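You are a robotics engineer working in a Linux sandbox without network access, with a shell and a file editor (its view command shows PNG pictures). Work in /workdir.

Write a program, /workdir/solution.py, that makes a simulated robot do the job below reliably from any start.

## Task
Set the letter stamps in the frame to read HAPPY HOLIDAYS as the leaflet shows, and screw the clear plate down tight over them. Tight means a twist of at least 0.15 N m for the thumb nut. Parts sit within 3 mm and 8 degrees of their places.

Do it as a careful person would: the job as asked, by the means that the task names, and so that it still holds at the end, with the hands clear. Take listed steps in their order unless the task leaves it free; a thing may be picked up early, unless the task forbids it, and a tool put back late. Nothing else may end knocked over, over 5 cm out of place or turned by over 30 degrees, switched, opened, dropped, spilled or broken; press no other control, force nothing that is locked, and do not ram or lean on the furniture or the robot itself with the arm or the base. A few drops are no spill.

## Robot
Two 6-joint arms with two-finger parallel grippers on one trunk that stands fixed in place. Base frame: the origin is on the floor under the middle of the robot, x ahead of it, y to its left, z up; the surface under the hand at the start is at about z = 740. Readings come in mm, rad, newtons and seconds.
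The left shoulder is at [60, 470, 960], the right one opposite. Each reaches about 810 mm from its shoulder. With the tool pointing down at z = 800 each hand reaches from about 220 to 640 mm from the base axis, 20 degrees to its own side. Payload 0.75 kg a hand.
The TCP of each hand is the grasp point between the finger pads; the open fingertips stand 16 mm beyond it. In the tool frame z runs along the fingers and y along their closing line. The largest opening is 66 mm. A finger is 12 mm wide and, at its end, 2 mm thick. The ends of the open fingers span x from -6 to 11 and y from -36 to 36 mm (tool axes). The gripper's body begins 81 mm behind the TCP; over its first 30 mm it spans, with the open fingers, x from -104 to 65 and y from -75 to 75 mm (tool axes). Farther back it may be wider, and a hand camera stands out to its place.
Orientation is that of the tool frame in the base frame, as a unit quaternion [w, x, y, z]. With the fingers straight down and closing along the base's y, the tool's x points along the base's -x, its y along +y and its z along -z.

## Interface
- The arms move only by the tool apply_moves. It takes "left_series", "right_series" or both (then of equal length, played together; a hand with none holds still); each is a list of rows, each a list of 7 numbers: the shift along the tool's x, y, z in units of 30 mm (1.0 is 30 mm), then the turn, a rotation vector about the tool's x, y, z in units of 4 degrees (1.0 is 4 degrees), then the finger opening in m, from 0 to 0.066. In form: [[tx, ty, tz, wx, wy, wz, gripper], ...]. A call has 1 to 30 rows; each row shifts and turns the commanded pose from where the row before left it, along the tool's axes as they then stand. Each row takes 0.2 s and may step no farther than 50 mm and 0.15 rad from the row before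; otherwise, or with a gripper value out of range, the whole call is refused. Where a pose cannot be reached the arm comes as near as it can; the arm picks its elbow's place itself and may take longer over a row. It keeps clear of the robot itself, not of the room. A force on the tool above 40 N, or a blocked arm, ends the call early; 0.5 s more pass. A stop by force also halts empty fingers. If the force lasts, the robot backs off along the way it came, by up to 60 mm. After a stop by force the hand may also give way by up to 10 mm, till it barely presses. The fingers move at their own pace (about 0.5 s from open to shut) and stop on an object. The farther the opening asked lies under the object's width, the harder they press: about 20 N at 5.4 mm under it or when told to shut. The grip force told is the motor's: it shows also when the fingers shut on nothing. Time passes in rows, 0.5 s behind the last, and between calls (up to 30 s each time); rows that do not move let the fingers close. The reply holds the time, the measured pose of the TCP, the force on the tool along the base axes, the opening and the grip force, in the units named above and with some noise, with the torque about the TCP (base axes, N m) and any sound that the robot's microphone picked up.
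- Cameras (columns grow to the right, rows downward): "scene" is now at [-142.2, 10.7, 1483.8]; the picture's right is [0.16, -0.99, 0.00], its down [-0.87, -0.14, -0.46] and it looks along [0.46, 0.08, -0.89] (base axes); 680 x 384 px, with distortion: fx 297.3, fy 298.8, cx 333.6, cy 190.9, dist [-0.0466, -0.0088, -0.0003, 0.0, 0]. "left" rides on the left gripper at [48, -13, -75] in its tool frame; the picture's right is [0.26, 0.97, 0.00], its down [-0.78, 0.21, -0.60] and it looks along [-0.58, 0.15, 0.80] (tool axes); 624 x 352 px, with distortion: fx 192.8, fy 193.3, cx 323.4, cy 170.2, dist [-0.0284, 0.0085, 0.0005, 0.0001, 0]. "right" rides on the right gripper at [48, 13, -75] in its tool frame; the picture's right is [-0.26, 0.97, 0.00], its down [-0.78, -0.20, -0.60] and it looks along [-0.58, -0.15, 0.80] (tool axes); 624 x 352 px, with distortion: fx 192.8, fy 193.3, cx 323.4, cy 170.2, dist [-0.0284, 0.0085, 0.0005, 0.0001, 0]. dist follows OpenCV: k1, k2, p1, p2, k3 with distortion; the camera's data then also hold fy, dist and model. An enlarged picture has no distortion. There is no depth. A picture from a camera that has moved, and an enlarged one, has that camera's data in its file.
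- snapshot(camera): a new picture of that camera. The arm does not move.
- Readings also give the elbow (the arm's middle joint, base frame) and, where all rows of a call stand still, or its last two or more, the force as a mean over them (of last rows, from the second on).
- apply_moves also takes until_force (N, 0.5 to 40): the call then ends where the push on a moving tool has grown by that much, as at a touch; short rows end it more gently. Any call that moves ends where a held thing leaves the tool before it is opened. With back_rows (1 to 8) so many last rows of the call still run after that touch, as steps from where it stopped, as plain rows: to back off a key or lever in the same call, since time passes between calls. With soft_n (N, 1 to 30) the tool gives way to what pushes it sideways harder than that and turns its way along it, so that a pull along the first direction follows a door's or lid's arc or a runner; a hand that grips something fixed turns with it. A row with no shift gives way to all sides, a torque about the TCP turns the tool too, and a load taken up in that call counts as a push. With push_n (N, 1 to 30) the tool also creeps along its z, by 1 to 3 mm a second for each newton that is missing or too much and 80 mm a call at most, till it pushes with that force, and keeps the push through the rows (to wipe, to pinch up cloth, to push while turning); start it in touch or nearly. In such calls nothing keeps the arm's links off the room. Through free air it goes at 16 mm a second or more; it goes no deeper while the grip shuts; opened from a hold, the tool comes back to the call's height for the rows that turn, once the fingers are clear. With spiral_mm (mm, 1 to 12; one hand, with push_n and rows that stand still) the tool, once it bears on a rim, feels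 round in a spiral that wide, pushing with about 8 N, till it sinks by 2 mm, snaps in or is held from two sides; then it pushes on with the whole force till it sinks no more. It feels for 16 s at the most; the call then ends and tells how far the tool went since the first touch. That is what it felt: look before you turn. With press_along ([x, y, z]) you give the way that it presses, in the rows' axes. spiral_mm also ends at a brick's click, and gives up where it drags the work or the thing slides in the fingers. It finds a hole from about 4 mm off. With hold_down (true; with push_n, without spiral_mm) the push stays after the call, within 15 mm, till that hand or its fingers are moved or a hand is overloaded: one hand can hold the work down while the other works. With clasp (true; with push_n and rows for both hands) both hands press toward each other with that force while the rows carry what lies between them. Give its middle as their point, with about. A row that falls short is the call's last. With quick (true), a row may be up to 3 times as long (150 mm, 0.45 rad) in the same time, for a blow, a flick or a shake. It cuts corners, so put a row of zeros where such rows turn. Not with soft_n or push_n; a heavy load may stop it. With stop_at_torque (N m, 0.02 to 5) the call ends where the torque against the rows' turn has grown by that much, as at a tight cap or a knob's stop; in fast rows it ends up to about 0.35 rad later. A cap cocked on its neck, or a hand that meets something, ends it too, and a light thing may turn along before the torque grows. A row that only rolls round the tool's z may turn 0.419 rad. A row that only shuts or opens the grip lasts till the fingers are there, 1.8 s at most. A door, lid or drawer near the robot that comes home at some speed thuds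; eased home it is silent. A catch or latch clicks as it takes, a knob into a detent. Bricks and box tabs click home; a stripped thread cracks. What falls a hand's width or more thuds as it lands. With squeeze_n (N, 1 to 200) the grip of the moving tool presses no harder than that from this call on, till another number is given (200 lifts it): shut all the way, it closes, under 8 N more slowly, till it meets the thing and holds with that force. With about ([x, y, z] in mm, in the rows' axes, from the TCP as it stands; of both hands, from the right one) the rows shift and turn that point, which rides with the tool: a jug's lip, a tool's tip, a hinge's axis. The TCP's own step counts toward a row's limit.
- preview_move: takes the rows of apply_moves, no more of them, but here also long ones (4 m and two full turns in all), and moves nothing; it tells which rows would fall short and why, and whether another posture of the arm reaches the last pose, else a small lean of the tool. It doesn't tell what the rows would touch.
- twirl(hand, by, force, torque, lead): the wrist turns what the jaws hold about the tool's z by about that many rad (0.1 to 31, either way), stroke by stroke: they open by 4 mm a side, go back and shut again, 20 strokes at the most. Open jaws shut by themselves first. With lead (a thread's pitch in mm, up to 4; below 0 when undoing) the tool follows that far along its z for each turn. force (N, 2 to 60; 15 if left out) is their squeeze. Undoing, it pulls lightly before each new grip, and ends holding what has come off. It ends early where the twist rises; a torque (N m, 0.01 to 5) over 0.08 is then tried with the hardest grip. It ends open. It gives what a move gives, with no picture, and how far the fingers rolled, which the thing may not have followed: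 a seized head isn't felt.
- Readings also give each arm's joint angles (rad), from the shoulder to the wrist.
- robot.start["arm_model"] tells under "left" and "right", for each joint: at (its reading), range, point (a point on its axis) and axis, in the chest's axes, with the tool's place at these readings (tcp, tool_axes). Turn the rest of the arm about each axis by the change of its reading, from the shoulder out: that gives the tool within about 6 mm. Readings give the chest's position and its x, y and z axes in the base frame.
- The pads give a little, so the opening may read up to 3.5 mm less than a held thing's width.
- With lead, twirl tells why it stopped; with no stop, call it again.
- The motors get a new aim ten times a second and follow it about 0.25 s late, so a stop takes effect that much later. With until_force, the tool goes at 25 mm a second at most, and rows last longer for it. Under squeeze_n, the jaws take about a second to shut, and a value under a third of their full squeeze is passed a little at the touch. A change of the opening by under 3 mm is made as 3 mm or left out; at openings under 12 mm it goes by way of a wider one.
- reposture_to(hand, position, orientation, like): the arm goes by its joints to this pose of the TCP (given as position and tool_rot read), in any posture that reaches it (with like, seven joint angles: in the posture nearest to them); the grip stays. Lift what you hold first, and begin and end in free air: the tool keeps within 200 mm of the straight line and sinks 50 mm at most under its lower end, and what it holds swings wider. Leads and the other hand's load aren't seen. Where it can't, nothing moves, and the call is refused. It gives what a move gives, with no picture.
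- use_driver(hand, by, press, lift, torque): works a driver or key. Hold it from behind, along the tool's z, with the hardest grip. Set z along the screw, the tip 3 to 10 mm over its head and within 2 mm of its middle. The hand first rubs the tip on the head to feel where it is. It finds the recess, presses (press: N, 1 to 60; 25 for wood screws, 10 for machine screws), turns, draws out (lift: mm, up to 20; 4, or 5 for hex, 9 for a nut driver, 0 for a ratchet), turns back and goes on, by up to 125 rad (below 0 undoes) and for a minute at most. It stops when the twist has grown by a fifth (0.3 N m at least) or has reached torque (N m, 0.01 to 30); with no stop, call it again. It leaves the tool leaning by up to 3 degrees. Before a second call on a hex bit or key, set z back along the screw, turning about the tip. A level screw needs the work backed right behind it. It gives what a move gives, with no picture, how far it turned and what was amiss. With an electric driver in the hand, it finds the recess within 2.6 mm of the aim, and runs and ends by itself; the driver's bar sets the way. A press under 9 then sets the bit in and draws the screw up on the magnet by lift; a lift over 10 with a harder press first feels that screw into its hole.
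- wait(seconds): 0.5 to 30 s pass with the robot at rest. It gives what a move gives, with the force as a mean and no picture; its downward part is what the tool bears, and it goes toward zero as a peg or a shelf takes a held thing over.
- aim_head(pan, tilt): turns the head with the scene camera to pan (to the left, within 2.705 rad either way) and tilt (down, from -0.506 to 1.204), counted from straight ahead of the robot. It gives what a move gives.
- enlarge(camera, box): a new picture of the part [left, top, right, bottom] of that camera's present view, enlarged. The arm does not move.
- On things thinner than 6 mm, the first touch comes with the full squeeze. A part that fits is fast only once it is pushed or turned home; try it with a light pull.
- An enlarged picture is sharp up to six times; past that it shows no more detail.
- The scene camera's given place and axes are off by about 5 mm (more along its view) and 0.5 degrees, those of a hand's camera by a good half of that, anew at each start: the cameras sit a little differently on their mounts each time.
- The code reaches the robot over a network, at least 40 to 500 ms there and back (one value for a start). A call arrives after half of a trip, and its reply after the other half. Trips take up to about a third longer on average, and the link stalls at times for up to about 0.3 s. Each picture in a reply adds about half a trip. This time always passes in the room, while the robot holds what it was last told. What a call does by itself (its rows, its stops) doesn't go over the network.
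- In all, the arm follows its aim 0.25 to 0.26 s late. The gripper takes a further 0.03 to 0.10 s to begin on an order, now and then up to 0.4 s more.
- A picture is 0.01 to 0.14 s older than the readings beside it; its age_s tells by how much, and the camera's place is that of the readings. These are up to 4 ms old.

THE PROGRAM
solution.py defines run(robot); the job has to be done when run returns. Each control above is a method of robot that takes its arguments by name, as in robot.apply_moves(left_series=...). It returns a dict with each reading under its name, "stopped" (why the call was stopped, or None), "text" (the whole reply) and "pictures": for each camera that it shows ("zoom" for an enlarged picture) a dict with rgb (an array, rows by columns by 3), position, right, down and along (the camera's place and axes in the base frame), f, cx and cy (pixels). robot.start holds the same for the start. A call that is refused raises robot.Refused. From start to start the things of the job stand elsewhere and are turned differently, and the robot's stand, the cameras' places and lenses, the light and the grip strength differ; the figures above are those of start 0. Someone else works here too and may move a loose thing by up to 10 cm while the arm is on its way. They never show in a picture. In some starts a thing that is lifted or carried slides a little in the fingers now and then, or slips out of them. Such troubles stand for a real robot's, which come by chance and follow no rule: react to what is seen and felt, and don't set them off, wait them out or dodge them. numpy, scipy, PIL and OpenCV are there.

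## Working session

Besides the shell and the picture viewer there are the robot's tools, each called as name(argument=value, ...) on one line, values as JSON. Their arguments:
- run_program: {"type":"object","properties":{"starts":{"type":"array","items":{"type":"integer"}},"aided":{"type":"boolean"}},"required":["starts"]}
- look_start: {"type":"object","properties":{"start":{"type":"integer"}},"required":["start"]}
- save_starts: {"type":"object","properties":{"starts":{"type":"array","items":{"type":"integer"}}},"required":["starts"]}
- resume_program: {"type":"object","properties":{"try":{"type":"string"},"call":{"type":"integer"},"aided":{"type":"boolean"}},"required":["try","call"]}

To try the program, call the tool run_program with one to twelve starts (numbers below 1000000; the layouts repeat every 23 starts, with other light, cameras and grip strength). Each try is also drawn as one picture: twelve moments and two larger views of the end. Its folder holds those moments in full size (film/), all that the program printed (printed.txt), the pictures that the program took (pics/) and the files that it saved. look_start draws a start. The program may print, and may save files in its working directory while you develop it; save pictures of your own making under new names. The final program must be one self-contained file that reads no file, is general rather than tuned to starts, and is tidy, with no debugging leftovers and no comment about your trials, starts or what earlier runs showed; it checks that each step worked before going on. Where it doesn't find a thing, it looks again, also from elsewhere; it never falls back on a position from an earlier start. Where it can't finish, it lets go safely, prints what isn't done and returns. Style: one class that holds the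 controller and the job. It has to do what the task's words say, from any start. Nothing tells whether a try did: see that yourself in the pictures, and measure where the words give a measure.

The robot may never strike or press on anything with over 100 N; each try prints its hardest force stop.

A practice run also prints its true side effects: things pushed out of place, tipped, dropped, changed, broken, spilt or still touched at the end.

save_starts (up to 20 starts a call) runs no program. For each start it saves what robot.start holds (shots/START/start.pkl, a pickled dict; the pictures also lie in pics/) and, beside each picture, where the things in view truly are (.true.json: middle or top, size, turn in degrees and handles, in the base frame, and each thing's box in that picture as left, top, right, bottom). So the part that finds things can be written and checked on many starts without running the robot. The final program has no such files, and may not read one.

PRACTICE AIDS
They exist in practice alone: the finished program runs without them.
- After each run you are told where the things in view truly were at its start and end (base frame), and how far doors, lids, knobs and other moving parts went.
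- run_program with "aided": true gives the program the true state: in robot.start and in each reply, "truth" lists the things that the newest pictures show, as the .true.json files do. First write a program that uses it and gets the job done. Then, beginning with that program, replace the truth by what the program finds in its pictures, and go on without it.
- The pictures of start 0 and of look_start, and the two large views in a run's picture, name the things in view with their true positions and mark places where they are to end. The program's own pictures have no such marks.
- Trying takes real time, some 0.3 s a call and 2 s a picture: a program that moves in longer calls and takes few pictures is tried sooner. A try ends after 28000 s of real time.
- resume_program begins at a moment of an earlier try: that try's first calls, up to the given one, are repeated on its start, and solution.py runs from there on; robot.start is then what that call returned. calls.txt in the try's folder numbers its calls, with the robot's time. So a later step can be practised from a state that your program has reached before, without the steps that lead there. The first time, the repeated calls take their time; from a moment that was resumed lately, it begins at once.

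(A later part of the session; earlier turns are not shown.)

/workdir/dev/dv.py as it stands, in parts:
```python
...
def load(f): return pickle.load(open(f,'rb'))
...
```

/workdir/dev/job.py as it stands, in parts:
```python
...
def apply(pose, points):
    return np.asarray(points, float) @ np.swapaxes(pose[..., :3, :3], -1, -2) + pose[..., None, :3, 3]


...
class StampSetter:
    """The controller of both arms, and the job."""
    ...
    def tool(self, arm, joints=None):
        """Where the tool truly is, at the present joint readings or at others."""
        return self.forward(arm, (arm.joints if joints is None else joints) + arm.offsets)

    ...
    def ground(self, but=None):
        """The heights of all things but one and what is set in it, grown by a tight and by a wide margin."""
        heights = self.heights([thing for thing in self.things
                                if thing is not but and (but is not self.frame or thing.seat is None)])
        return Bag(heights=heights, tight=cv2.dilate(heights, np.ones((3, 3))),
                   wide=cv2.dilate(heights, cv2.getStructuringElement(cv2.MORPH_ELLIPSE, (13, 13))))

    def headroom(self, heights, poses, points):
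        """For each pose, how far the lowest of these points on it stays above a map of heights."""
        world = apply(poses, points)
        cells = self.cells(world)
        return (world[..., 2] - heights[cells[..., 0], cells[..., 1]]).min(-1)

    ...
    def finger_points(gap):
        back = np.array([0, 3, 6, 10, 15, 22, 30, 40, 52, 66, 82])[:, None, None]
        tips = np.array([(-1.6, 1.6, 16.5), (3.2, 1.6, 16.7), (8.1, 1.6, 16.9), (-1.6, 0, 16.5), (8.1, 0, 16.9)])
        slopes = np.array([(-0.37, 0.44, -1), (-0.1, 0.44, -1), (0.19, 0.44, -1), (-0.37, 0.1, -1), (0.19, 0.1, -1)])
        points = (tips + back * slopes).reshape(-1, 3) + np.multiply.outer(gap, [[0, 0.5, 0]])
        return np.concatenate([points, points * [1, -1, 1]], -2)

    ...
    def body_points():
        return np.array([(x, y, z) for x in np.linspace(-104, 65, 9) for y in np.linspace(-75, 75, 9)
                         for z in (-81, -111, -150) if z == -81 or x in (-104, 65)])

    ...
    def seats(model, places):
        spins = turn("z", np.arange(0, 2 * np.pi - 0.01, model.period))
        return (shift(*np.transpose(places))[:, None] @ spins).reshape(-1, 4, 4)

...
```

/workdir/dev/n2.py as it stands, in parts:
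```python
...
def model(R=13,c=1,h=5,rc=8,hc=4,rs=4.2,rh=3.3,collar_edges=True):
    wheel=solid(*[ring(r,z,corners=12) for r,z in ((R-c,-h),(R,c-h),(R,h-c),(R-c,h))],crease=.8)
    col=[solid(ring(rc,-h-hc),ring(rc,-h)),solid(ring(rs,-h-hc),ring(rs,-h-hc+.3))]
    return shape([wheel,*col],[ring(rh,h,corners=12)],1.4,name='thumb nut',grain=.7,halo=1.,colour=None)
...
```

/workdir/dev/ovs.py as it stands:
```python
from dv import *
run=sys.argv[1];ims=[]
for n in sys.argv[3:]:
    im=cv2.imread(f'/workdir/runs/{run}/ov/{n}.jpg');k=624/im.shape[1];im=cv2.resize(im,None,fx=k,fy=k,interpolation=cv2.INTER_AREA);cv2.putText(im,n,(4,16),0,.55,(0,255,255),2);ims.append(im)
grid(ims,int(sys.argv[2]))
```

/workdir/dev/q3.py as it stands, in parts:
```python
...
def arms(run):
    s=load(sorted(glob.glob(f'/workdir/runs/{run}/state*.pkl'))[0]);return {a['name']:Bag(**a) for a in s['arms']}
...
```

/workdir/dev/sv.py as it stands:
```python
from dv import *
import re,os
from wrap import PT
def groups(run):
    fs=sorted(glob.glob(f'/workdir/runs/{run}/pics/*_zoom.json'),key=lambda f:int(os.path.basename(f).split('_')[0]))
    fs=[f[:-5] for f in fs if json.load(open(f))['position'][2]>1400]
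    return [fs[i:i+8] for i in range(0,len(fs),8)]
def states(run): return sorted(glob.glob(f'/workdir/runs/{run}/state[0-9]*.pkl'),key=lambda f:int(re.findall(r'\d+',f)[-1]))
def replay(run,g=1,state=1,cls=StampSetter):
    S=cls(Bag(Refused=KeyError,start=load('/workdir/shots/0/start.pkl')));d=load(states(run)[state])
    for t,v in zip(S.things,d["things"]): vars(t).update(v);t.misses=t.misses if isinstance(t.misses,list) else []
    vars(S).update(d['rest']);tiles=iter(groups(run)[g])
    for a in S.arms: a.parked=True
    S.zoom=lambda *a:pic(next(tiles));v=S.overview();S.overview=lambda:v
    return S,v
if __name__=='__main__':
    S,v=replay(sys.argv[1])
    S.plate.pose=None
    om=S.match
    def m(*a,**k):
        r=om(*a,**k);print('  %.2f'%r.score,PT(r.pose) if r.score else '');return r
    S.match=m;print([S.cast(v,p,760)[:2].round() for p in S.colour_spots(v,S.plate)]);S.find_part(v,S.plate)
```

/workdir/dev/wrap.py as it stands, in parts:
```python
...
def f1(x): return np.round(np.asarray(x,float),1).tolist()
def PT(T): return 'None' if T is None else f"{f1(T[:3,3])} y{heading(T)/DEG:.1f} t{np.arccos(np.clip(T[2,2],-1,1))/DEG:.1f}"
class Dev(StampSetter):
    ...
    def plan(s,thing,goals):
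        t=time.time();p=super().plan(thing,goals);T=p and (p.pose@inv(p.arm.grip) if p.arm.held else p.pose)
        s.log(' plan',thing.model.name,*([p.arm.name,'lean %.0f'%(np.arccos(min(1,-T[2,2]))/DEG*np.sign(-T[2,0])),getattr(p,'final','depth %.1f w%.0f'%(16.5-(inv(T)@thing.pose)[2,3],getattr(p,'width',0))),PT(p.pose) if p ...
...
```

run_program(starts=[202,206,207,208,209,210,211,212])

```text
start 202: the program ran to its end; ended at 1639 s after 860 calls; force stops 0; side effects: none; picture: runs/041_start202/film.png
truly, at the start (base frame, mm): stamp frame middle [553.0, 37.0, 764.0], turned -170.0 degrees; red letter stamp middle [574.0, 447.0, 755.0], turned -104.0 degrees; red letter stamp middle [600.0, 304.0, 764.0], turned -90.0 degrees; blue letter stamp middle [600.0, 256.0, 764.0], turned -90.0 degrees; green letter stamp middle [427.0, -125.0, 755.0], turned -151.0 degrees; green letter stamp middle [652.0, 130.0, 755.0], turned -50.0 degrees; yellow letter stamp middle [550.0, 304.0, 764.0], turned -90.0 degrees; purple letter stamp middle [550.0, 256.0, 764.0], turned -90.0 degrees; orange letter stamp middle [712.0, 350.0, 755.0], turned -131.0 degrees; pink letter stamp middle [533.0, 147.0, 755.0], turned -29.0 degrees; pink letter stamp middle [500.0, 304.0, 764.0], turned -90.0 degrees; teal letter stamp middle [500.0, 256.0, 764.0], turned -90.0 degrees; brown letter stamp middle [665.0, 290.0, 755.0], turned -134.0 degrees; brown letter stamp middle [393.0, -352.0, 755.0], turned -16.0 degrees; clear keeper plate middle [588.0, -277.0, 774.0], turned -95.0 degrees; thumb nut middle [370.0, -72.0, 747.0], turned -65.0 degrees
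truly, at the end (base frame, mm): stamp frame middle [322.0, 47.0, 764.0], turned -101.0 degrees; red letter stamp middle [296.0, 20.0, 757.0], turned -101.0 degrees; red letter stamp middle [345.0, 64.0, 757.0], turned -101.0 degrees; blue letter stamp middle [300.0, 41.0, 757.0], turned -101.0 degrees; green letter stamp middle [349.0, 84.0, 757.0], turned -100.0 degrees; green letter stamp middle [316.0, 123.0, 757.0], turned -102.0 degrees; yellow letter stamp middle [304.0, 61.0, 757.0], turned -101.0 degrees; purple letter stamp middle [308.0, 82.0, 757.0], turned -101.0 degrees; orange letter stamp middle [312.0, 102.0, 757.0], turned -101.0 degrees; pink letter stamp middle [337.0, 22.0, 757.0], turned -101.0 degrees; pink letter stamp middle [341.0, 43.0, 757.0], turned -101.0 degrees; teal letter stamp middle [288.0, -21.0, 757.0], turned -101.0 degrees; brown letter stamp middle [292.0, -1.0, 757.0], turned -101.0 degrees; brown letter stamp middle [333.0, 2.0, 757.0], turned -101.0 degrees; clear keeper plate middle [321.0, 46.0, 786.0], turned 79.0 degrees; thumb nut middle [302.0, -51.0, 784.0], turned -61.0 degrees
Done. Twist on the nuts: 0.24 N m, 0.25 N m

start 206: the program ran to its end; ended at 708 s after 320 calls; force stops 0; side effects: none; picture: runs/041_start206/film.png
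truly, at the start (base frame, mm): stamp frame middle [523.0, 28.0, 764.0], turned -27.0 degrees; red letter stamp middle [347.0, 225.0, 755.0], turned 110.0 degrees; red letter stamp middle [600.0, 304.0, 764.0], turned -90.0 degrees; blue letter stamp middle [600.0, 256.0, 764.0], turned -90.0 degrees; green letter stamp middle [755.0, 253.0, 755.0], turned 100.0 degrees; green letter stamp middle [380.0, 319.0, 755.0], turned 43.0 degrees; yellow letter stamp middle [550.0, 304.0, 764.0], turned -90.0 degrees; purple letter stamp middle [550.0, 256.0, 764.0], turned -90.0 degrees; orange letter stamp middle [681.0, 242.0, 755.0], turned 45.0 degrees; pink letter stamp middle [280.0, 350.0, 755.0], turned 119.0 degrees; pink letter stamp middle [500.0, 304.0, 764.0], turned -90.0 degrees; teal letter stamp middle [500.0, 256.0, 764.0], turned -90.0 degrees; brown letter stamp middle [637.0, 418.0, 755.0], turned 136.0 degrees; brown letter stamp middle [422.0, -226.0, 755.0], turned 7.0 degrees; clear keeper plate middle [588.0, -231.0, 774.0], turned -103.0 degrees; thumb nut middle [399.0, -166.0, 747.0], turned 97.0 degrees
truly, at the end (base frame, mm): stamp frame middle [337.0, 43.0, 764.0], turned -85.0 degrees; red letter stamp middle [347.0, 225.0, 755.0], turned 110.0 degrees; red letter stamp middle [355.0, 65.0, 757.0], turned -85.0 degrees; blue letter stamp middle [600.0, 256.0, 764.0], turned -90.0 degrees; green letter stamp middle [843.0, 239.0, 749.0], turned 80.0 degrees; green letter stamp middle [353.0, 86.0, 757.0], turned -85.0 degrees; yellow letter stamp middle [550.0, 304.0, 764.0], turned -90.0 degrees; purple letter stamp middle [550.0, 256.0, 764.0], turned -90.0 degrees; orange letter stamp middle [681.0, 242.0, 755.0], turned 45.0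 degrees; pink letter stamp middle [359.0, 24.0, 757.0], turned -84.0 degrees; pink letter stamp middle [357.0, 44.0, 757.0], turned -85.0 degrees; teal letter stamp middle [500.0, 256.0, 764.0], turned -90.0 degrees; brown letter stamp middle [637.0, 418.0, 755.0], turned 136.0 degrees; brown letter stamp middle [361.0, 3.0, 757.0], turned -86.0 degrees; clear keeper plate middle [588.0, -231.0, 774.0], turned -103.0 degrees; thumb nut middle [399.0, -166.0, 747.0], turned 97.0 degrees
Stopped, as no grasp leads to its place. Not done: stamp H, stamp O, stamp L, stamp I, stamp D, stamp A, stamp Y, stamp S, clear plate, thumb nut, thumb nut.

start 207: the program ran to its end; ended at 5399 s after 1950 calls; force stops 0; side effects: none; picture: runs/041_start207/film.png
truly, at the start (base frame, mm): stamp frame middle [495.0, -1.0, 764.0], turned 164.0 degrees; red letter stamp middle [661.0, 150.0, 755.0], turned 31.0 degrees; red letter stamp middle [600.0, 304.0, 764.0], turned -90.0 degrees; blue letter stamp middle [600.0, 256.0, 764.0], turned -90.0 degrees; green letter stamp middle [386.0, 215.0, 755.0], turned -171.0 degrees; green letter stamp middle [679.0, 273.0, 755.0], turned 100.0 degrees; yellow letter stamp middle [550.0, 304.0, 764.0], turned -90.0 degrees; purple letter stamp middle [550.0, 256.0, 764.0], turned -90.0 degrees; orange letter stamp middle [668.0, 379.0, 755.0], turned -149.0 degrees; pink letter stamp middle [432.0, 238.0, 755.0], turned -82.0 degrees; pink letter stamp middle [500.0, 304.0, 764.0], turned -90.0 degrees; teal letter stamp middle [500.0, 256.0, 764.0], turned -90.0 degrees; brown letter stamp middle [438.0, 325.0, 755.0], turned -163.0 degrees; brown letter stamp middle [271.0, -247.0, 755.0], turned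 67.0 degrees; clear keeper plate middle [562.0, -254.0, 774.0], turned -89.0 degrees; thumb nut middle [374.0, -160.0, 747.0], turned 15.0 degrees
truly, at the end (base frame, mm): stamp frame middle [332.0, 59.0, 764.0], turned 97.0 degrees; red letter stamp middle [315.0, 35.0, 757.0], turned 97.0 degrees; blue letter stamp middle [351.0, 71.0, 757.0], turned 97.0 degrees; green letter stamp middle [318.0, 14.0, 757.0], turned 97.0 degrees; green letter stamp middle [361.0, -12.0, 757.0], turned 97.0 degrees; yellow letter stamp middle [354.0, 51.0, 757.0], turned 97.0 degrees; purple letter stamp middle [356.0, 30.0, 757.0], turned 97.0 degrees; orange letter stamp middle [359.0, 9.0, 757.0], turned 97.0 degrees; pink letter stamp middle [313.0, 56.0, 757.0], turned 97.0 degrees; pink letter stamp middle [310.0, 77.0, 757.0], turned 97.0 degrees; teal letter stamp middle [343.0, 134.0, 757.0], turned 97.0 degrees; brown letter stamp middle [307.0, 98.0, 757.0], turned 97.0 degrees; brown letter stamp middle [346.0, 113.0, 757.0], turned 97.0 degrees; clear keeper plate middle [331.0, 60.0, 786.0], turned -83.0 degrees; thumb nut middle [374.0, -160.0, 747.0], turned 15.0 degrees; thumb nut middle [717.0, -247.0, 747.0], turned -40.0 degrees
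Stopped, as no grasp leads to its place. Not done: stamp L, stamp I, stamp D, thumb nut, thumb nut.

start 208: the program ran to its end; ended at 2047 s after 970 calls; force stops 0; side effects: none; picture: runs/041_start208/film.png
truly, at the start (base frame, mm): stamp frame middle [506.0, 11.0, 764.0], turned 132.0 degrees; red letter stamp middle [465.0, 166.0, 755.0], turned 127.0 degrees; red letter stamp middle [600.0, 304.0, 764.0], turned -90.0 degrees; blue letter stamp middle [600.0, 256.0, 764.0], turned -90.0 degrees; green letter stamp middle [444.0, 431.0, 755.0], turned 150.0 degrees; green letter stamp middle [596.0, 421.0, 755.0], turned 40.0 degrees; yellow letter stamp middle [550.0, 304.0, 764.0], turned -90.0 degrees; purple letter stamp middle [550.0, 256.0, 764.0], turned -90.0 degrees; orange letter stamp middle [380.0, 398.0, 755.0], turned 115.0 degrees; pink letter stamp middle [401.0, 289.0, 755.0], turned -180.0 degrees; pink letter stamp middle [500.0, 304.0, 764.0], turned -90.0 degrees; teal letter stamp middle [500.0, 256.0, 764.0], turned -90.0 degrees; brown letter stamp middle [676.0, 250.0, 755.0], turned -1.0 degrees; brown letter stamp middle [723.0, -216.0, 755.0], turned -98.0 degrees; clear keeper plate middle [586.0, -244.0, 774.0], turned -89.0 degrees; thumb nut middle [350.0, -114.0, 747.0], turned -137.0 degrees
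truly, at the end (base frame, mm): stamp frame middle [340.0, 45.0, 764.0], turned 97.0 degrees; red letter stamp middle [356.0, 78.0, 757.0], turned 97.0 degrees; red letter stamp middle [323.0, 21.0, 757.0], turned 97.0 degrees; blue letter stamp middle [358.0, 57.0, 757.0], turned 98.0 degrees; green letter stamp middle [369.0, -25.0, 757.0], turned 97.0 degrees; green letter stamp middle [325.0, 0.0, 757.0], turned 97.0 degrees; yellow letter stamp middle [361.0, 37.0, 757.0], turned 97.0 degrees; purple letter stamp middle [364.0, 16.0, 757.0], turned 97.0 degrees; orange letter stamp middle [367.0, -5.0, 757.0], turned 98.0 degrees; pink letter stamp middle [317.0, 63.0, 757.0], turned 97.0 degrees; pink letter stamp middle [320.0, 42.0, 757.0], turned 97.0 degrees; teal letter stamp middle [350.0, 120.0, 757.0], turned 98.0 degrees; brown letter stamp middle [315.0, 83.0, 757.0], turned 97.0 degrees; brown letter stamp middle [353.0, 99.0, 757.0], turned 97.0 degrees; clear keeper plate middle [340.0, 45.0, 786.0], turned -82.0 degrees; thumb nut middle [353.0, -54.0, 784.0], turned 15.0 degrees
Done. Twist on the nuts: 0.23 N m, 0.24 N m

start 209: the program ran to its end; ended at 1944 s after 763 calls; force stops 0; side effects: none; picture: runs/041_start209/film.png
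truly, at the start (base frame, mm): stamp frame middle [511.0, 10.0, 764.0], turned -135.0 degrees; red letter stamp middle [527.0, 151.0, 755.0], turned 10.0 degrees; red letter stamp middle [600.0, 304.0, 764.0], turned -90.0 degrees; blue letter stamp middle [600.0, 256.0, 764.0], turned -90.0 degrees; green letter stamp middle [675.0, 232.0, 755.0], turned -46.0 degrees; green letter stamp middle [390.0, 246.0, 755.0], turned -71.0 degrees; yellow letter stamp middle [550.0, 304.0, 764.0], turned -90.0 degrees; purple letter stamp middle [550.0, 256.0, 764.0], turned -90.0 degrees; orange letter stamp middle [658.0, 108.0, 755.0], turned -20.0 degrees; pink letter stamp middle [611.0, 150.0, 755.0], turned -73.0 degrees; pink letter stamp middle [500.0, 304.0, 764.0], turned -90.0 degrees; teal letter stamp middle [500.0, 256.0, 764.0], turned -90.0 degrees; brown letter stamp middle [462.0, 437.0, 755.0], turned -149.0 degrees; brown letter stamp middle [686.0, -255.0, 755.0], turned -153.0 degrees; clear keeper plate middle [580.0, -240.0, 774.0], turned -90.0 degrees; thumb nut middle [424.0, -336.0, 747.0], turned 172.0 degrees
truly, at the end (base frame, mm): stamp frame middle [341.0, 56.0, 764.0], turned -96.0 degrees; red letter stamp middle [527.0, 151.0, 755.0], turned 10.0 degrees; red letter stamp middle [363.0, 75.0, 757.0], turned -96.0 degrees; blue letter stamp middle [599.0, 256.0, 764.0], turned -90.0 degrees; green letter stamp middle [365.0, 96.0, 757.0], turned -96.0 degrees; green letter stamp middle [329.0, 131.0, 757.0], turned -96.0 degrees; yellow letter stamp middle [549.0, 304.0, 764.0], turned -90.0 degrees; purple letter stamp middle [549.0, 256.0, 764.0], turned -90.0 degrees; orange letter stamp middle [685.0, 102.0, 749.0], turned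 26.0 degrees; pink letter stamp middle [358.0, 33.0, 757.0], turned -96.0 degrees; pink letter stamp middle [361.0, 54.0, 757.0], turned -94.0 degrees; teal letter stamp middle [499.0, 256.0, 764.0], turned -90.0 degrees; brown letter stamp middle [356.0, 12.0, 757.0], turned -96.0 degrees; brown letter stamp middle [686.0, -255.0, 755.0], turned -153.0 degrees; clear keeper plate middle [580.0, -240.0, 774.0], turned -90.0 degrees; thumb nut middle [424.0, -336.0, 747.0], turned 172.0 degrees
Stopped, as no grasp leads to its place. Not done: stamp O, stamp L, stamp I, stamp D, stamp A, stamp Y, stamp S, clear plate, thumb nut, thumb nut.

start 210: the program ran to its end; ended at 626 s after 328 calls; force stops 0; side effects: none; picture: runs/041_start210/film.png
truly, at the start (base frame, mm): stamp frame middle [494.0, 45.0, 764.0], turned 6.0 degrees; red letter stamp middle [449.0, 237.0, 755.0], turned 7.0 degrees; red letter stamp middle [600.0, 304.0, 764.0], turned -90.0 degrees; blue letter stamp middle [600.0, 256.0, 764.0], turned -90.0 degrees; green letter stamp middle [474.0, 131.0, 755.0], turned 46.0 degrees; green letter stamp middle [439.0, 303.0, 755.0], turned 57.0 degrees; yellow letter stamp middle [550.0, 304.0, 764.0], turned -90.0 degrees; purple letter stamp middle [550.0, 256.0, 764.0], turned -90.0 degrees; orange letter stamp middle [559.0, -45.0, 755.0], turned -104.0 degrees; pink letter stamp middle [344.0, 216.0, 755.0], turned -111.0 degrees; pink letter stamp middle [500.0, 304.0, 764.0], turned -90.0 degrees; teal letter stamp middle [500.0, 256.0, 764.0], turned -90.0 degrees; brown letter stamp middle [330.0, 129.0, 755.0], turned -99.0 degrees; brown letter stamp middle [681.0, -301.0, 755.0], turned -10.0 degrees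; clear keeper plate middle [580.0, -240.0, 774.0], turned -90.0 degrees; thumb nut middle [427.0, -311.0, 747.0], turned -12.0 degrees
truly, at the end (base frame, mm): stamp frame middle [340.0, 48.0, 764.0], turned 83.0 degrees; red letter stamp middle [449.0, 237.0, 755.0], turned 7.0 degrees; red letter stamp middle [318.0, 29.0, 757.0], turned 83.0 degrees; blue letter stamp middle [599.0, 256.0, 764.0], turned -90.0 degrees; green letter stamp middle [315.0, 9.0, 757.0], turned 83.0 degrees; green letter stamp middle [439.0, 303.0, 755.0], turned 57.0 degrees; yellow letter stamp middle [549.0, 304.0, 764.0], turned -90.0 degrees; purple letter stamp middle [549.0, 256.0, 764.0], turned -90.0 degrees; orange letter stamp middle [559.0, -45.0, 755.0], turned -104.0 degrees; pink letter stamp middle [327.0, 195.0, 749.0], turned -89.0 degrees; pink letter stamp middle [320.0, 51.0, 757.0], turned 83.0 degrees; teal letter stamp middle [499.0, 256.0, 764.0], turned -90.0 degrees; brown letter stamp middle [306.0, 329.0, 755.0], turned 45.0 degrees; brown letter stamp middle [681.0, -301.0, 755.0], turned -10.0 degrees; clear keeper plate middle [580.0, -240.0, 774.0], turned -90.0 degrees; thumb nut middle [427.0, -311.0, 747.0], turned -12.0 degrees
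Stopped, as the fingers are held up. Not done: stamp P, stamp Y, stamp H, stamp O, stamp L, stamp I, stamp D, stamp A, stamp Y, stamp S, clear plate, thumb nut, thumb nut.

start 211: the program ran to its end; ended at 3258 s after 1757 calls; force stops 0; side effects: st nut0 on the floor; picture: runs/041_start211/film.png
truly, at the start (base frame, mm): stamp frame middle [537.0, 25.0, 764.0], turned -86.0 degrees; red letter stamp middle [380.0, 119.0, 755.0], turned -76.0 degrees; red letter stamp middle [600.0, 304.0, 764.0], turned -90.0 degrees; blue letter stamp middle [600.0, 256.0, 764.0], turned -90.0 degrees; green letter stamp middle [554.0, 424.0, 755.0], turned -62.0 degrees; green letter stamp middle [642.0, 430.0, 755.0], turned -7.0 degrees; yellow letter stamp middle [550.0, 304.0, 764.0], turned -90.0 degrees; purple letter stamp middle [550.0, 256.0, 764.0], turned -90.0 degrees; orange letter stamp middle [430.0, 80.0, 755.0], turned 99.0 degrees; pink letter stamp middle [350.0, 210.0, 755.0], turned 157.0 degrees; pink letter stamp middle [500.0, 304.0, 764.0], turned -90.0 degrees; teal letter stamp middle [500.0, 256.0, 764.0], turned -90.0 degrees; brown letter stamp middle [616.0, -71.0, 755.0], turned 86.0 degrees; brown letter stamp middle [453.0, 10.0, 755.0], turned 108.0 degrees; clear keeper plate middle [580.0, -240.0, 774.0], turned -90.0 degrees; thumb nut middle [400.0, -350.0, 747.0], turned 77.0 degrees
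truly, at the end (base frame, mm): stamp frame middle [331.0, 58.0, 764.0], turned -81.0 degrees; red letter stamp middle [347.0, 82.0, 757.0], turned -81.0 degrees; red letter stamp middle [316.0, 24.0, 757.0], turned -81.0 degrees; blue letter stamp middle [313.0, 45.0, 757.0], turned -81.0 degrees; green letter stamp middle [299.0, 128.0, 757.0], turned -81.0 degrees; green letter stamp middle [344.0, 103.0, 757.0], turned -81.0 degrees; yellow letter stamp middle [309.0, 66.0, 757.0], turned -81.0 degrees; purple letter stamp middle [306.0, 86.0, 757.0], turned -81.0 degrees; orange letter stamp middle [303.0, 107.0, 757.0], turned -81.0 degrees; pink letter stamp middle [354.0, 40.0, 757.0], turned -81.0 degrees; pink letter stamp middle [350.0, 61.0, 757.0], turned -81.0 degrees; teal letter stamp middle [323.0, -17.0, 757.0], turned -81.0 degrees; brown letter stamp middle [320.0, 3.0, 757.0], turned -81.0 degrees; brown letter stamp middle [357.0, 20.0, 757.0], turned -81.0 degrees; clear keeper plate middle [330.0, 59.0, 786.0], turned -81.0 degrees; thumb nut middle [315.0, 157.0, 784.0], turned -145.0 degrees
Stopped, as it is not where it was. Not done: thumb nut.

start 212: the program ran to its end; ended at 1711 s after 916 calls; force stops 0; side effects: none; picture: runs/041_start212/film.png
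truly, at the start (base frame, mm): stamp frame middle [492.0, 59.0, 764.0], turned 80.0 degrees; red letter stamp middle [613.0, 489.0, 755.0], turned 105.0 degrees; red letter stamp middle [600.0, 354.0, 764.0], turned -90.0 degrees; blue letter stamp middle [600.0, 306.0, 764.0], turned -90.0 degrees; green letter stamp middle [322.0, 211.0, 755.0], turned 18.0 degrees; green letter stamp middle [662.0, 211.0, 755.0], turned 161.0 degrees; yellow letter stamp middle [550.0, 354.0, 764.0], turned -90.0 degrees; purple letter stamp middle [550.0, 306.0, 764.0], turned -90.0 degrees; orange letter stamp middle [621.0, 111.0, 755.0], turned 36.0 degrees; pink letter stamp middle [345.0, 286.0, 755.0], turned 15.0 degrees; pink letter stamp middle [500.0, 354.0, 764.0], turned -90.0 degrees; teal letter stamp middle [500.0, 306.0, 764.0], turned -90.0 degrees; brown letter stamp middle [395.0, 178.0, 755.0], turned -153.0 degrees; brown letter stamp middle [543.0, -109.0, 763.0], turned -44.0 degrees; clear keeper plate middle [603.0, -218.0, 774.0], turned -96.0 degrees; thumb nut middle [307.0, -34.0, 747.0], turned 122.0 degrees
truly, at the end (base frame, mm): stamp frame middle [332.0, 70.0, 764.0], turned 80.0 degrees; red letter stamp middle [357.0, 98.0, 757.0], turned 80.0 degrees; red letter stamp middle [309.0, 52.0, 757.0], turned 80.0 degrees; blue letter stamp middle [354.0, 77.0, 757.0], turned 80.0 degrees; green letter stamp middle [305.0, 32.0, 757.0], turned 81.0 degrees; green letter stamp middle [340.0, -6.0, 757.0], turned 81.0 degrees; yellow letter stamp middle [350.0, 57.0, 757.0], turned -100.0 degrees; purple letter stamp middle [347.0, 36.0, 757.0], turned 80.0 degrees; orange letter stamp middle [344.0, 15.0, 757.0], turned -100.0 degrees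; pink letter stamp middle [316.0, 94.0, 757.0], turned 80.0 degrees; pink letter stamp middle [313.0, 73.0, 757.0], turned 80.0 degrees; teal letter stamp middle [364.0, 139.0, 757.0], turned 80.0 degrees; brown letter stamp middle [360.0, 119.0, 757.0], turned 80.0 degrees; brown letter stamp middle [319.0, 115.0, 757.0], turned 80.0 degrees; clear keeper plate middle [333.0, 71.0, 786.0], turned 80.0 degrees; thumb nut middle [349.0, 168.0, 784.0], turned -48.0 degrees
Done. Twist on the nuts: 0.23 N m, 0.25 N m
```

```bash
cd /workdir; for s in 206 207 209 210 211; do echo "== $s"; grep -n "!!!" runs/041_start$s/log.txt | cut -c1-100 | awk '{k=$0; sub(/^[0-9]+:\[[0-9]+ [0-9]+s\]/,"",k); if(k==p){n++}else{if(n)print "   x"n+1; print; n=0}; p=k} END{if(n)print "   x"n+1}' | head -40; done
```

```text
== 206
106:[153 332s] !!! TROUBLE it does not go down
244:[265 536s] !!! DROPPING stamp H [758.1, 257.4, 843.4] y-99.4 t1.1
245:[268 539s] !!! TROUBLE it slipped out of the fingers
252:[282 569s] !!! TROUBLE no grasp leads to its place
   x13
== 207
90:[127 294s] !!! TROUBLE it is not where it was
428:[425 903s] !!! DROPPING stamp Y [271.6, -248.0, 796.5] y66.6 t1.0
429:[428 906s] !!! TROUBLE it slipped out of the fingers
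443:[451 959s] !!! DROPPING stamp Y [328.5, -246.8, 786.7] y-57.6 t89.8
444:[454 963s] !!! TROUBLE it slipped out of the fingers
482:[504 1068s] !!! TROUBLE it does not go down
   x2
584:[592 1237s] !!! DROPPING clear plate [333.5, 57.5, 823.1] y96.8 t0.4
585:[595 1241s] !!! TROUBLE it slipped out of the fingers
715:[842 2012s] !!! TROUBLE it is not where it was
   x6
1201:[1912 5291s] !!! TROUBLE no grasp leads to its place
   x7
== 209
51:[85 186s] !!! TROUBLE things were moved meanwhile
137:[208 467s] !!! TROUBLE it is not where it was
237:[307 635s] !!! DROPPING stamp P [362.2, 27.6, 783.4] y-97.3 t1.2
238:[310 638s] !!! TROUBLE it slipped out of the fingers
330:[396 793s] !!! DROPPING stamp O [665.9, 97.1, 824.2] y159.9 t0.7
331:[399 796s] !!! TROUBLE it slipped out of the fingers
339:[413 848s] !!! TROUBLE it is not where it was
359:[437 921s] !!! TROUBLE no grasp leads to its place
   x4
386:[449 972s] !!! TROUBLE it is not where it was
   x4
636:[752 1894s] !!! TROUBLE no grasp leads to its place
   x4
== 210
182:[232 462s] !!! DROPPING stamp P [337.9, 204.3, 846.8] y-94.2 t1.2
184:[235 466s] !!! TROUBLE it slipped out of the fingers
192:[251 494s] !!! TROUBLE the fingers are held up
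   x13
== 211
242:[283 514s] !!! DROPPING stamp P [353.9, 78.0, 848.2] y-121.9 t0.5
243:[286 517s] !!! TROUBLE it slipped out of the fingers
280:[329 581s] !!! DROPPING stamp P [356.7, 39.5, 796.2] y-80.9 t0.2
281:[332 584s] !!! TROUBLE it slipped out of the fingers
378:[417 718s] !!! DROPPING stamp L [419.8, 128.4, 821.0] y-84.4 t0.6
379:[420 722s] !!! TROUBLE it slipped out of the fingers
462:[512 886s] !!! DROPPING stamp I [313.5, 62.8, 780.7] y99.2 t0.8
463:[515 889s] !!! TROUBLE it slipped out of the fingers
620:[654 1108s] !!! DROPPING clear plate [334.1, 57.2, 796.3] y99.2 t0.2
621:[656 1111s] !!! TROUBLE dropped but still held
652:[684 1151s] !!! DROPPING thumb nut [318.5, 157.2, 800.0] y9.0 t0.1
653:[687 1154s] !!! TROUBLE it slipped out of the fingers
678:[725 1222s] !!! TROUBLE it is held up
688:[736 1233s] !!! TROUBLE it has turned in the fingers
713:[774 1302s] !!! TROUBLE it does not go down
733:[799 1342s] !!! DROPPING thumb nut [319.8, 158.5, 803.8] y-170.8 t0.3
736:[802 1346s] !!! TROUBLE it slipped out of the fingers
747:[818 1374s] !!! TROUBLE it is not where it was
   x2
886:[977 1682s] !!! TROUBLE the fingers have missed it
893:[982 1689s] !!! TROUBLE it is not where it was
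   x13
```

```bash
cd /workdir; sed -n '180,225p' runs/041_start210/log.txt | cut -c1-170; grep -n "SEAT\|DRAWN" runs/041_start210/log.txt | tail -3
```

```text
[231 460s]   grip True [2.6, 0.2, 15.0] moved [-0.1, 0.7, 1.7] [0.2, 0.9, 0.4]
[231 460s]  plan stamp P left lean 1 True [319.1, 70.8, 765.1] y82.8 t0.0 [-1.0, -0.7, 1.32, 0.0, 0.94, -2.46] 0.0s
[232 462s] !!! DROPPING stamp P [337.9, 204.3, 846.8] y-94.2 t1.2
[233 462s] SOUND ['heard: thud']
[235 466s] !!! TROUBLE it slipped out of the fingers
[245 474s] SURVEY stamp P [322.5, 187.7, 749.0] y-177.9 t90.0
[245 474s]   overview m83
[245 474s]  plan stamp P left lean 40 depth -2.5 w18  [-1.01, -0.51, 1.19, 0.32, 1.49, -2.75] 0.7s
[245 474s]  plan stamp P left lean 40 depth -2.5 w18  [-1.01, -0.51, 1.19, 0.32, 1.49, -2.75] 0.7s
[249 489s]   m84 stamp P 0.65 [321.6, 186.3, 749.2] y-179.8 t89.8 d [-0.9, -1.4, 0.2] 1.9 v [-10.3, 0.0, -11.0, -7.7]
[249 489s]  plan stamp P left lean 40 depth -2.5 w18  [-1.02, -0.52, 1.21, 0.34, 1.48, -2.74] 0.7s
[250 492s]   settle 0 [-0.3, -0.3, 2.2] -> [-0.3, -0.3, 2.2] 0.18
[251 494s] !!! TROUBLE the fingers are held up
[252 496s]  plan stamp P left lean 40 depth -2.5 w18  [-1.02, -0.52, 1.21, 0.34, 1.48, -2.74] 0.7s
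[252 496s]  plan stamp P left lean 40 depth -2.5 w18  [-1.02, -0.52, 1.21, 0.34, 1.48, -2.74] 0.7s
[255 499s]   m85 stamp P 0.90 [321.6, 185.9, 749.1] y-79.4 t89.7 d [-0.0, -0.4, -0.1] 0.3 v [0.0, -11.8, -8.9, -14.1]
[255 499s]  plan stamp P left lean 40 depth -2.5 w18  [-1.02, -0.52, 1.21, 0.34, 1.48, -2.73] 0.6s
[256 502s]   settle 0 [0.8, -0.7, -0.8] -> [0.8, -0.7, -0.8] 0.27
[257 504s] !!! TROUBLE the fingers are held up
[258 506s]  plan stamp P left lean 40 depth -2.5 w18  [-1.02, -0.52, 1.21, 0.34, 1.48, -2.73] 0.6s
[258 506s]  plan stamp P left lean 40 depth -2.5 w18  [-1.02, -0.52, 1.21, 0.34, 1.48, -2.73] 0.6s
[261 509s]   m86 stamp P 0.90 [321.6, 186.2, 749.2] y-113.6 t89.7 d [0.0, 0.3, 0.1] 0.2 v [0.0, -11.5, -8.3, -12.5]
[261 509s]  plan stamp P left lean 40 depth -2.5 w18  [-1.01, -0.52, 1.2, 0.33, 1.48, -2.73] 0.7s
[262 511s]   settle 0 [0.1, 0.4, 1.4] -> [0.1, 0.4, 1.4] 0.27
[263 513s] !!! TROUBLE the fingers are held up
[264 515s]  plan stamp P left lean 40 depth -2.5 w18  [-1.01, -0.52, 1.2, 0.33, 1.48, -2.73] 1.7s
[264 515s]  plan stamp P left lean 40 depth -2.5 w18  [-1.01, -0.52, 1.2, 0.33, 1.48, -2.73] 1.3s
[267 519s]   m87 stamp P 0.89 [321.7, 186.4, 749.0] y-154.0 t89.8 d [0.0, 0.2, -0.2] 0.3 v [0.0, -11.2, -7.9, -11.6]
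[267 519s]  plan stamp P left lean 40 depth -2.5 w18  [-1.01, -0.51, 1.2, 0.33, 1.49, -2.73] 0.7s
[268 521s]   settle 0 [-0.1, -0.5, 0.3] -> [-0.1, -0.5, 0.3] 0.08
[269 523s] !!! TROUBLE the fingers are held up
[270 525s]  plan stamp P left lean 40 depth -2.5 w18  [-1.01, -0.51, 1.2, 0.33, 1.49, -2.73] 0.7s
[270 525s]  plan stamp P left lean 40 depth -2.5 w18  [-1.01, -0.51, 1.2, 0.33, 1.49, -2.73] 0.7s
[273 529s]   m88 stamp P 0.90 [321.7, 185.8, 749.1] y-143.4 t89.6 d [0.1, -0.6, 0.1] 0.3 v [0.0, -11.9, -9.1, -14.3]
[273 529s]  plan stamp P left lean 40 depth -2.5 w18  [-1.01, -0.51, 1.2, 0.33, 1.49, -2.73] 0.7s
[274 531s]   settle 0 [0.7, -0.1, 0.5] -> [0.7, -0.1, 0.5] 0.37
[275 533s] !!! TROUBLE the fingers are held up
[276 535s]  plan stamp P left lean 40 depth -2.5 w18  [-1.01, -0.51, 1.2, 0.33, 1.49, -2.73] 0.7s
[276 535s]  plan stamp P left lean 40 depth -2.5 w18  [-1.01, -0.51, 1.2, 0.33, 1.49, -2.73] 0.6s
[279 538s]   m89 stamp P 0.86 [321.5, 186.4, 748.8] y-163.2 t89.8 d [-0.2, 0.6, -0.3] 0.2 v [0.0, -12.2, -9.4, -13.7]
[279 538s]  plan stamp P left lean 40 depth -2.5 w18  [-1.01, -0.51, 1.2, 0.33, 1.49, -2.72] 0.7s
[280 541s]   settle 0 [-0.0, 0.0, -0.4] -> [-0.0, 0.0, -0.4] 0.16
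[281 543s] !!! TROUBLE the fingers are held up
[282 545s]  plan stamp P left lean 40 depth -2.5 w18  [-1.01, -0.51, 1.2, 0.33, 1.49, -2.72] 0.7s
[282 545s]  plan stamp P left lean 40 depth -2.5 w18  [-1.01, -0.51, 1.2, 0.33, 1.49, -2.72] 0.7s
[285 548s]   m90 stamp P 0.91 [321.8, 186.1, 749.2] y-127.0 t89.7 d [0.3, -0.3, 0.4] 0.4 v [0.0, -12.7, -9.8, -18.9]
118:[177 371s]  SEAT stamp H True [-41.8, 20.3, 7.4] y0.3 t0.9
144:[200 409s]  SEAT stamp A True [-21.2, 19.8, 7.7] y-0.0 t0.7
170:[222 448s]  SEAT stamp P True [0.3, 20.0, 8.7] y-0.4 t2.3
```

```bash
cd /workdir; sed -n '328,400p' runs/041_start209/log.txt | cut -c1-150
```

```text
[395 792s]   grip True [3.7, 0.0, 16.9] moved [-0.1, -0.9, 0.5] [-1.3, -1.4, -0.1]
[395 792s]  plan stamp O left lean 39 True [332.1, 105.9, 764.4] y-97.1 t0.0 [-1.11, -0.36, 0.83, 0.44, 1.72, -2.6] 0.0s
[396 793s] !!! DROPPING stamp O [665.9, 97.1, 824.2] y159.9 t0.7
[399 796s] !!! TROUBLE it slipped out of the fingers
[409 807s] SURVEY stamp O [476.5, -191.0, 772.0] y-40.4 t90.0
[409 807s]   overview m169
[409 807s]  plan stamp O right lean -40 depth 0.5 w18  [0.33, -0.68, 1.48, 1.0, 0.82, 1.12] 0.8s
[409 807s]  plan stamp O right lean -40 depth 0.5 w18  [0.33, -0.68, 1.48, 1.0, 0.82, 1.12] 0.7s
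[413 848s]   m170 stamp O 0.32 [491.1, -196.0, 773.8] y87.8 t93.7 d [14.7, -5.0, 1.8] 5.2
[413 848s]   m171 stamp O 0.18 [492.5, -201.4, 761.5] y-46.4 t100.3 d [16.1, -10.4, -10.6] 168.3
[413 848s]   m172 stamp O 0.22 [489.0, -196.0, 766.8] y-68.3 t92.7 d [12.5, -5.0, -5.2] 40.2
[413 848s] !!! TROUBLE it is not where it was
[424 862s] SURVEY stamp O None
[424 862s]   overview m173
[424 862s]  SEEK stamp O [666.4, 97.2, 830.0] y160.1 t1.0
[429 900s]   m174 stamp O 0.03 [540.9, 184.7, 778.2] y-0.8 t1.5 d [-1.9, -1.7, -7.0] 1.7 v [-0.0, -0.0, 0.0, -0.0]
[429 900s]   m175 stamp O 0.06 [546.1, 182.7, 773.8] y79.6 t21.4 d [3.2, -3.8, -11.4] 81.6 v [-0.1, 0.0, -0.1, -0.0]
[429 900s]   m176 stamp O 0.24 [544.2, 179.5, 771.1] y-164.2 t120.4 d [1.3, -6.9, -14.0] 176.0
[430 900s]   m177 stamp O 0.06 [598.0, 194.5, 782.5] y-0.2 t1.3 d [6.0, 7.1, -2.7] 1.3 v [-0.0, -0.0, 0.0, -0.0]
[430 900s]   m178 stamp O 0.05 [588.1, 181.2, 775.5] y77.9 t21.6 d [-4.0, -6.1, -9.7] 79.9 v [-0.0, 0.0, -0.0, -0.0]
[430 900s]   m179 stamp O 0.34 [590.1, 184.6, 789.3] y25.7 t60.0 d [-2.0, -2.7, 4.1] 153.4
[434 910s]   m180 stamp O 0.13 [684.7, 87.2, 761.2] y24.2 t3.9 d [-5.5, -11.2, 1.2] 24.5 v [-0.0, -0.0, 0.0, -0.0]
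[434 910s]   m181 stamp O 0.20 [683.9, 92.1, 753.0] y107.6 t25.2 d [-6.4, -6.3, -7.0] 108.5 v [-6.1, -0.3, 0.0, -5.7]
[434 910s]   m182 stamp O 0.51 [695.9, 95.3, 751.9] y116.7 t77.4 d [5.7, -3.1, -8.1] 101.5
[434 910s]  SOUGHT [695.9, 95.3, 751.9] y116.7 t77.4
[434 910s]  plan stamp O NONE 2.8s
[434 910s]  plan stamp O NONE 5.4s
[437 921s]   m183 stamp O 0.51 [695.5, 95.7, 751.2] y117.4 t78.0 d [-0.4, 0.4, -0.7] 0.9
[437 921s]   m184 stamp O 0.51 [695.4, 95.8, 751.3] y117.4 t77.9 d [-0.5, 0.5, -0.6] 20.8
[437 921s]   m185 stamp O 0.51 [695.5, 95.7, 751.1] y-158.0 t78.1 d [-0.4, 0.4, -0.7] 125.2
[437 921s]  plan stamp O NONE 2.9s
[437 921s] !!! TROUBLE no grasp leads to its place
[437 921s]  plan stamp O NONE 2.7s
[437 921s]  plan stamp O NONE 3.2s
[440 935s]   m186 stamp O 0.51 [695.3, 95.7, 751.7] y117.6 t77.8 d [-0.2, 0.0, 0.5] 0.3
[440 935s]   m187 stamp O 0.51 [695.3, 95.8, 751.7] y117.6 t77.8 d [-0.2, 0.0, 0.6] 19.9
[440 935s]   m188 stamp O 0.51 [695.4, 95.7, 751.7] y117.6 t77.8 d [-0.1, 0.0, 0.5] 100.2
[440 935s]  plan stamp O NONE 4.7s
[440 935s] !!! TROUBLE no grasp leads to its place
[440 935s]  plan stamp O NONE 3.1s
[440 935s]  plan stamp O NONE 2.9s
[443 948s]   m189 stamp O 0.52 [695.4, 95.8, 751.4] y117.3 t78.1 d [0.1, 0.1, -0.3] 0.4
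[443 948s]   m190 stamp O 0.52 [695.4, 95.9, 751.4] y-157.6 t78.1 d [0.1, 0.1, -0.3] 91.6
[443 948s]   m191 stamp O 0.52 [695.4, 95.9, 751.4] y-157.6 t78.1 d [0.1, 0.1, -0.3] 126.0
[443 948s]  plan stamp O NONE 2.8s
[443 948s] !!! TROUBLE no grasp leads to its place
[443 948s]  plan stamp O NONE 3.5s
[443 948s]  plan stamp O NONE 3.6s
[446 960s]   m192 stamp O 0.50 [696.0, 95.8, 751.2] y117.4 t77.9 d [0.6, -0.0, -0.2] 0.2
[446 960s]   m193 stamp O 0.50 [696.1, 95.8, 751.1] y117.4 t77.9 d [0.7, -0.1, -0.2] 20.0
[446 960s]   m194 stamp O 0.50 [696.1, 95.8, 751.2] y-62.5 t78.0 d [0.7, -0.0, -0.2] 179.6
[446 960s]  plan stamp O NONE 3.4s
[446 960s] !!! TROUBLE no grasp leads to its place
[446 960s]  plan stamp O NONE 5.2s
[446 960s]  plan stamp O NONE 3.1s
[449 972s]   m195 stamp O 0.50 [695.4, 95.9, 751.5] y117.6 t77.9 d [-0.6, 0.0, 0.3] 0.2
[449 972s]   m196 stamp O 0.50 [695.4, 95.9, 751.5] y-157.4 t77.9 d [-0.6, 0.0, 0.3] 91.8
[449 972s]   m197 stamp O 0.50 [695.4, 95.9, 751.5] y-157.4 t77.9 d [-0.6, 0.0, 0.3] 125.8
[449 972s] !!! TROUBLE it is not where it was
[459 983s] SURVEY stamp O None
[459 983s]   overview m198
[459 983s]  SEEK stamp O [666.4, 97.2, 830.0] y160.1 t1.0
[464 1022s]   m199 stamp O 0.04 [540.3, 184.7, 778.2] y-1.0 t1.2 d [-1.9, -1.0, -6.9] 1.5 v [-0.0, -0.0, 0.0, -0.0]
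[464 1022s]   m200 stamp O 0.06 [539.8, 179.6, 779.1] y78.1 t20.4 d [-2.4, -6.1, -6.1] 79.8 v [-0.0, 0.0, -0.0, -0.0]
[464 1022s]   m201 stamp O 0.26 [545.5, 173.0, 763.2] y-0.0 t142.6 d [3.3, -12.6, -22.0] 122.7
[465 1022s]   m202 stamp O 0.05 [598.2, 194.8, 781.9] y-0.6 t0.3 d [4.0, 4.2, -3.3] 0.7 v [-0.0, -0.0, -0.0, 0.0]
[465 1022s]   m203 stamp O 0.05 [585.9, 180.3, 777.0] y78.4 t21.2 d [-8.3, -10.3, -8.1] 80.3 v [0.0, -0.0, -0.0, -0.1]
[465 1022s]   m204 stamp O 0.36 [605.7, 180.3, 780.1] y100.4 t40.5 d [11.5, -10.3, -5.0] 102.8
[469 1034s]   m205 stamp O 0.09 [612.1, 184.3, 785.4] y-0.3 t1.0 d [-0.2, 1.1, 0.3] 1.1 v [-0.0, -0.2, 0.0, -0.2]
[469 1034s]   m206 stamp O 0.08 [608.0, 184.9, 793.4] y-0.9 t1.4 d [-4.3, 1.7, 8.2] 18.6 v [-0.1, 0.0, -0.0, -0.0]
[469 1034s]   m207 stamp O 0.43 [611.3, 197.8, 795.7] y162.4 t62.9 d [-1.0, 14.5, 10.5] 129.5
[470 1034s]   m208 stamp O 0.05 [606.7, 241.2, 790.5] y-4.0 t1.4 d [-7.6, 11.2, 5.4] 4.3 v [0.0, -0.8, -0.1, -0.8]
[470 1034s]   m209 stamp O 0.07 [606.8, 243.7, 785.9] y167.7 t20.9 d [-7.5, 13.7, 0.7] 164.9 v [-0.7, -0.1, -1.0, 0.0]
```

```bash
cd /workdir/dev; cat > r5.py <<'E'
from sv import *
from wrap import f1
run='041_start210';tr,dr=load(f'/workdir/runs/{run}/trace.pkl')
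S=StampSetter(Bag(Refused=KeyError,start=load('/workdir/shots/0/start.pkl')));d=load(f'/workdir/runs/{run}/state.pkl')
for t,v in zip(S.things,d['things']): vars(t).update(v)
for a,v in zip(S.arms,d['arms']): vars(a).update(v)
A=S.arms[0];P=[t for t in S.stamps if t.model.name=='stamp P' and t.seat is None][0];print(P.pose.round(2),PT(S.frame.pose))
g=S.ground(P)
for x in dr:
    if 249<=x['call']<=258:
        T=S.tool(A,x['q']);print(x['call'],f1(T[:3,3]),(x['c'][-1]-x['q']).round(3),'fing',f1(S.headroom(g.heights,T[None],S.finger_points(28))),'body',f1(S.headroom(g.heights,T[None],S.body_points())),[t[3]['left_wrist_force']+t[3]['left_wrist_torque'] for t in tr if t[0]==x['call']])
        if x['call']==251: print(T.round(2));print(f1(apply(T,[[0,0,-100],[0,0,-200],[48,-13,-75],[-104,0,-81]])))
p=S.plan(P,S.frame.pose@S.seats(P.model,[(21,20,7)]));print(p.pose.round(2),p.cost)
E
python3 r5.py; python3 ovs.py 041_start210 2 84 85; ls ../runs/041_start210/film
```

```text
[[ -0.01   1.     0.01 321.73]
 [ -0.01   0.01  -1.   185.8 ]
 [ -1.    -0.01   0.01 749.21]
 [  0.     0.     0.     1.  ]] [336.3, 47.5, 758.1] y82.8 t0.0
250 [321.9, 176.9, 788.7] [-0.   -0.03 -0.    0.    0.    0.  ] fing [24.4] body [50.8] [[0.7, -0.1, -0.7, -0.16, 0.01, 0.0]]
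251 [322.2, 175.9, 778.3] [ 0.    0.   -0.   -0.   -0.02  0.03] fing [14.9] body [40.2] [[-4.4, 0.0, 19.4, -0.33, -0.55, 0.11]]
[[  0.04  -1.     0.01 322.23]
 [ -0.77  -0.03   0.64 175.88]
 [ -0.64  -0.03  -0.77 778.3 ]
 [  0.     0.     0.     1.  ]]
[[321.7, 111.8, 855.0], [321.2, 47.7, 931.8], [336.8, 91.3, 805.5], [317.6, 203.7, 907.1]]
252 [321.8, 177.5, 811.8] [-0.   -0.03 -0.01  0.    0.    0.  ] fing [48.3] body [73.3] [[0.7, -0.3, -1.4, -0.03, -0.05, -0.05]]
253 [322.1, 176.0, 802.1] [-0.   -0.02 -0.    0.    0.   -0.  ] fing [38.0] body [64.9] [[-1.4, 1.4, -1.0, -0.23, -0.05, -0.01]]
256 [320.8, 177.0, 791.6] [ 0.   -0.02 -0.01  0.   -0.    0.  ] fing [27.2] body [53.8] [[-2.5, 5.0, -0.2, -0.15, 0.01, -0.03]]
257 [321.7, 176.2, 778.5] [ 0.    0.   -0.    0.   -0.03  0.03] fing [14.9] body [40.3] [[-7.4, 3.7, 20.1, -0.62, -0.75, -0.06]]
258 [322.0, 176.0, 811.0] [-0.   -0.03  0.    0.   -0.   -0.  ] fing [47.2] body [72.5] [[3.4, -5.6, -1.0, 0.17, 0.08, 0.04]]
[[  0.    -1.    -0.01 321.97]
 [ -0.77  -0.01   0.64 176.14]
 [ -0.64   0.01  -0.77 765.88]
 [  0.     0.     0.     1.  ]] 19.579756726259614
00_0s.png
01_22s.png
02_62s.png
03_89s.png
04_115s.png
05_155s.png
06_205s.png
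07_258s.png
08_329s.png
09_409s.png
10_511s.png
11_626s.png
```

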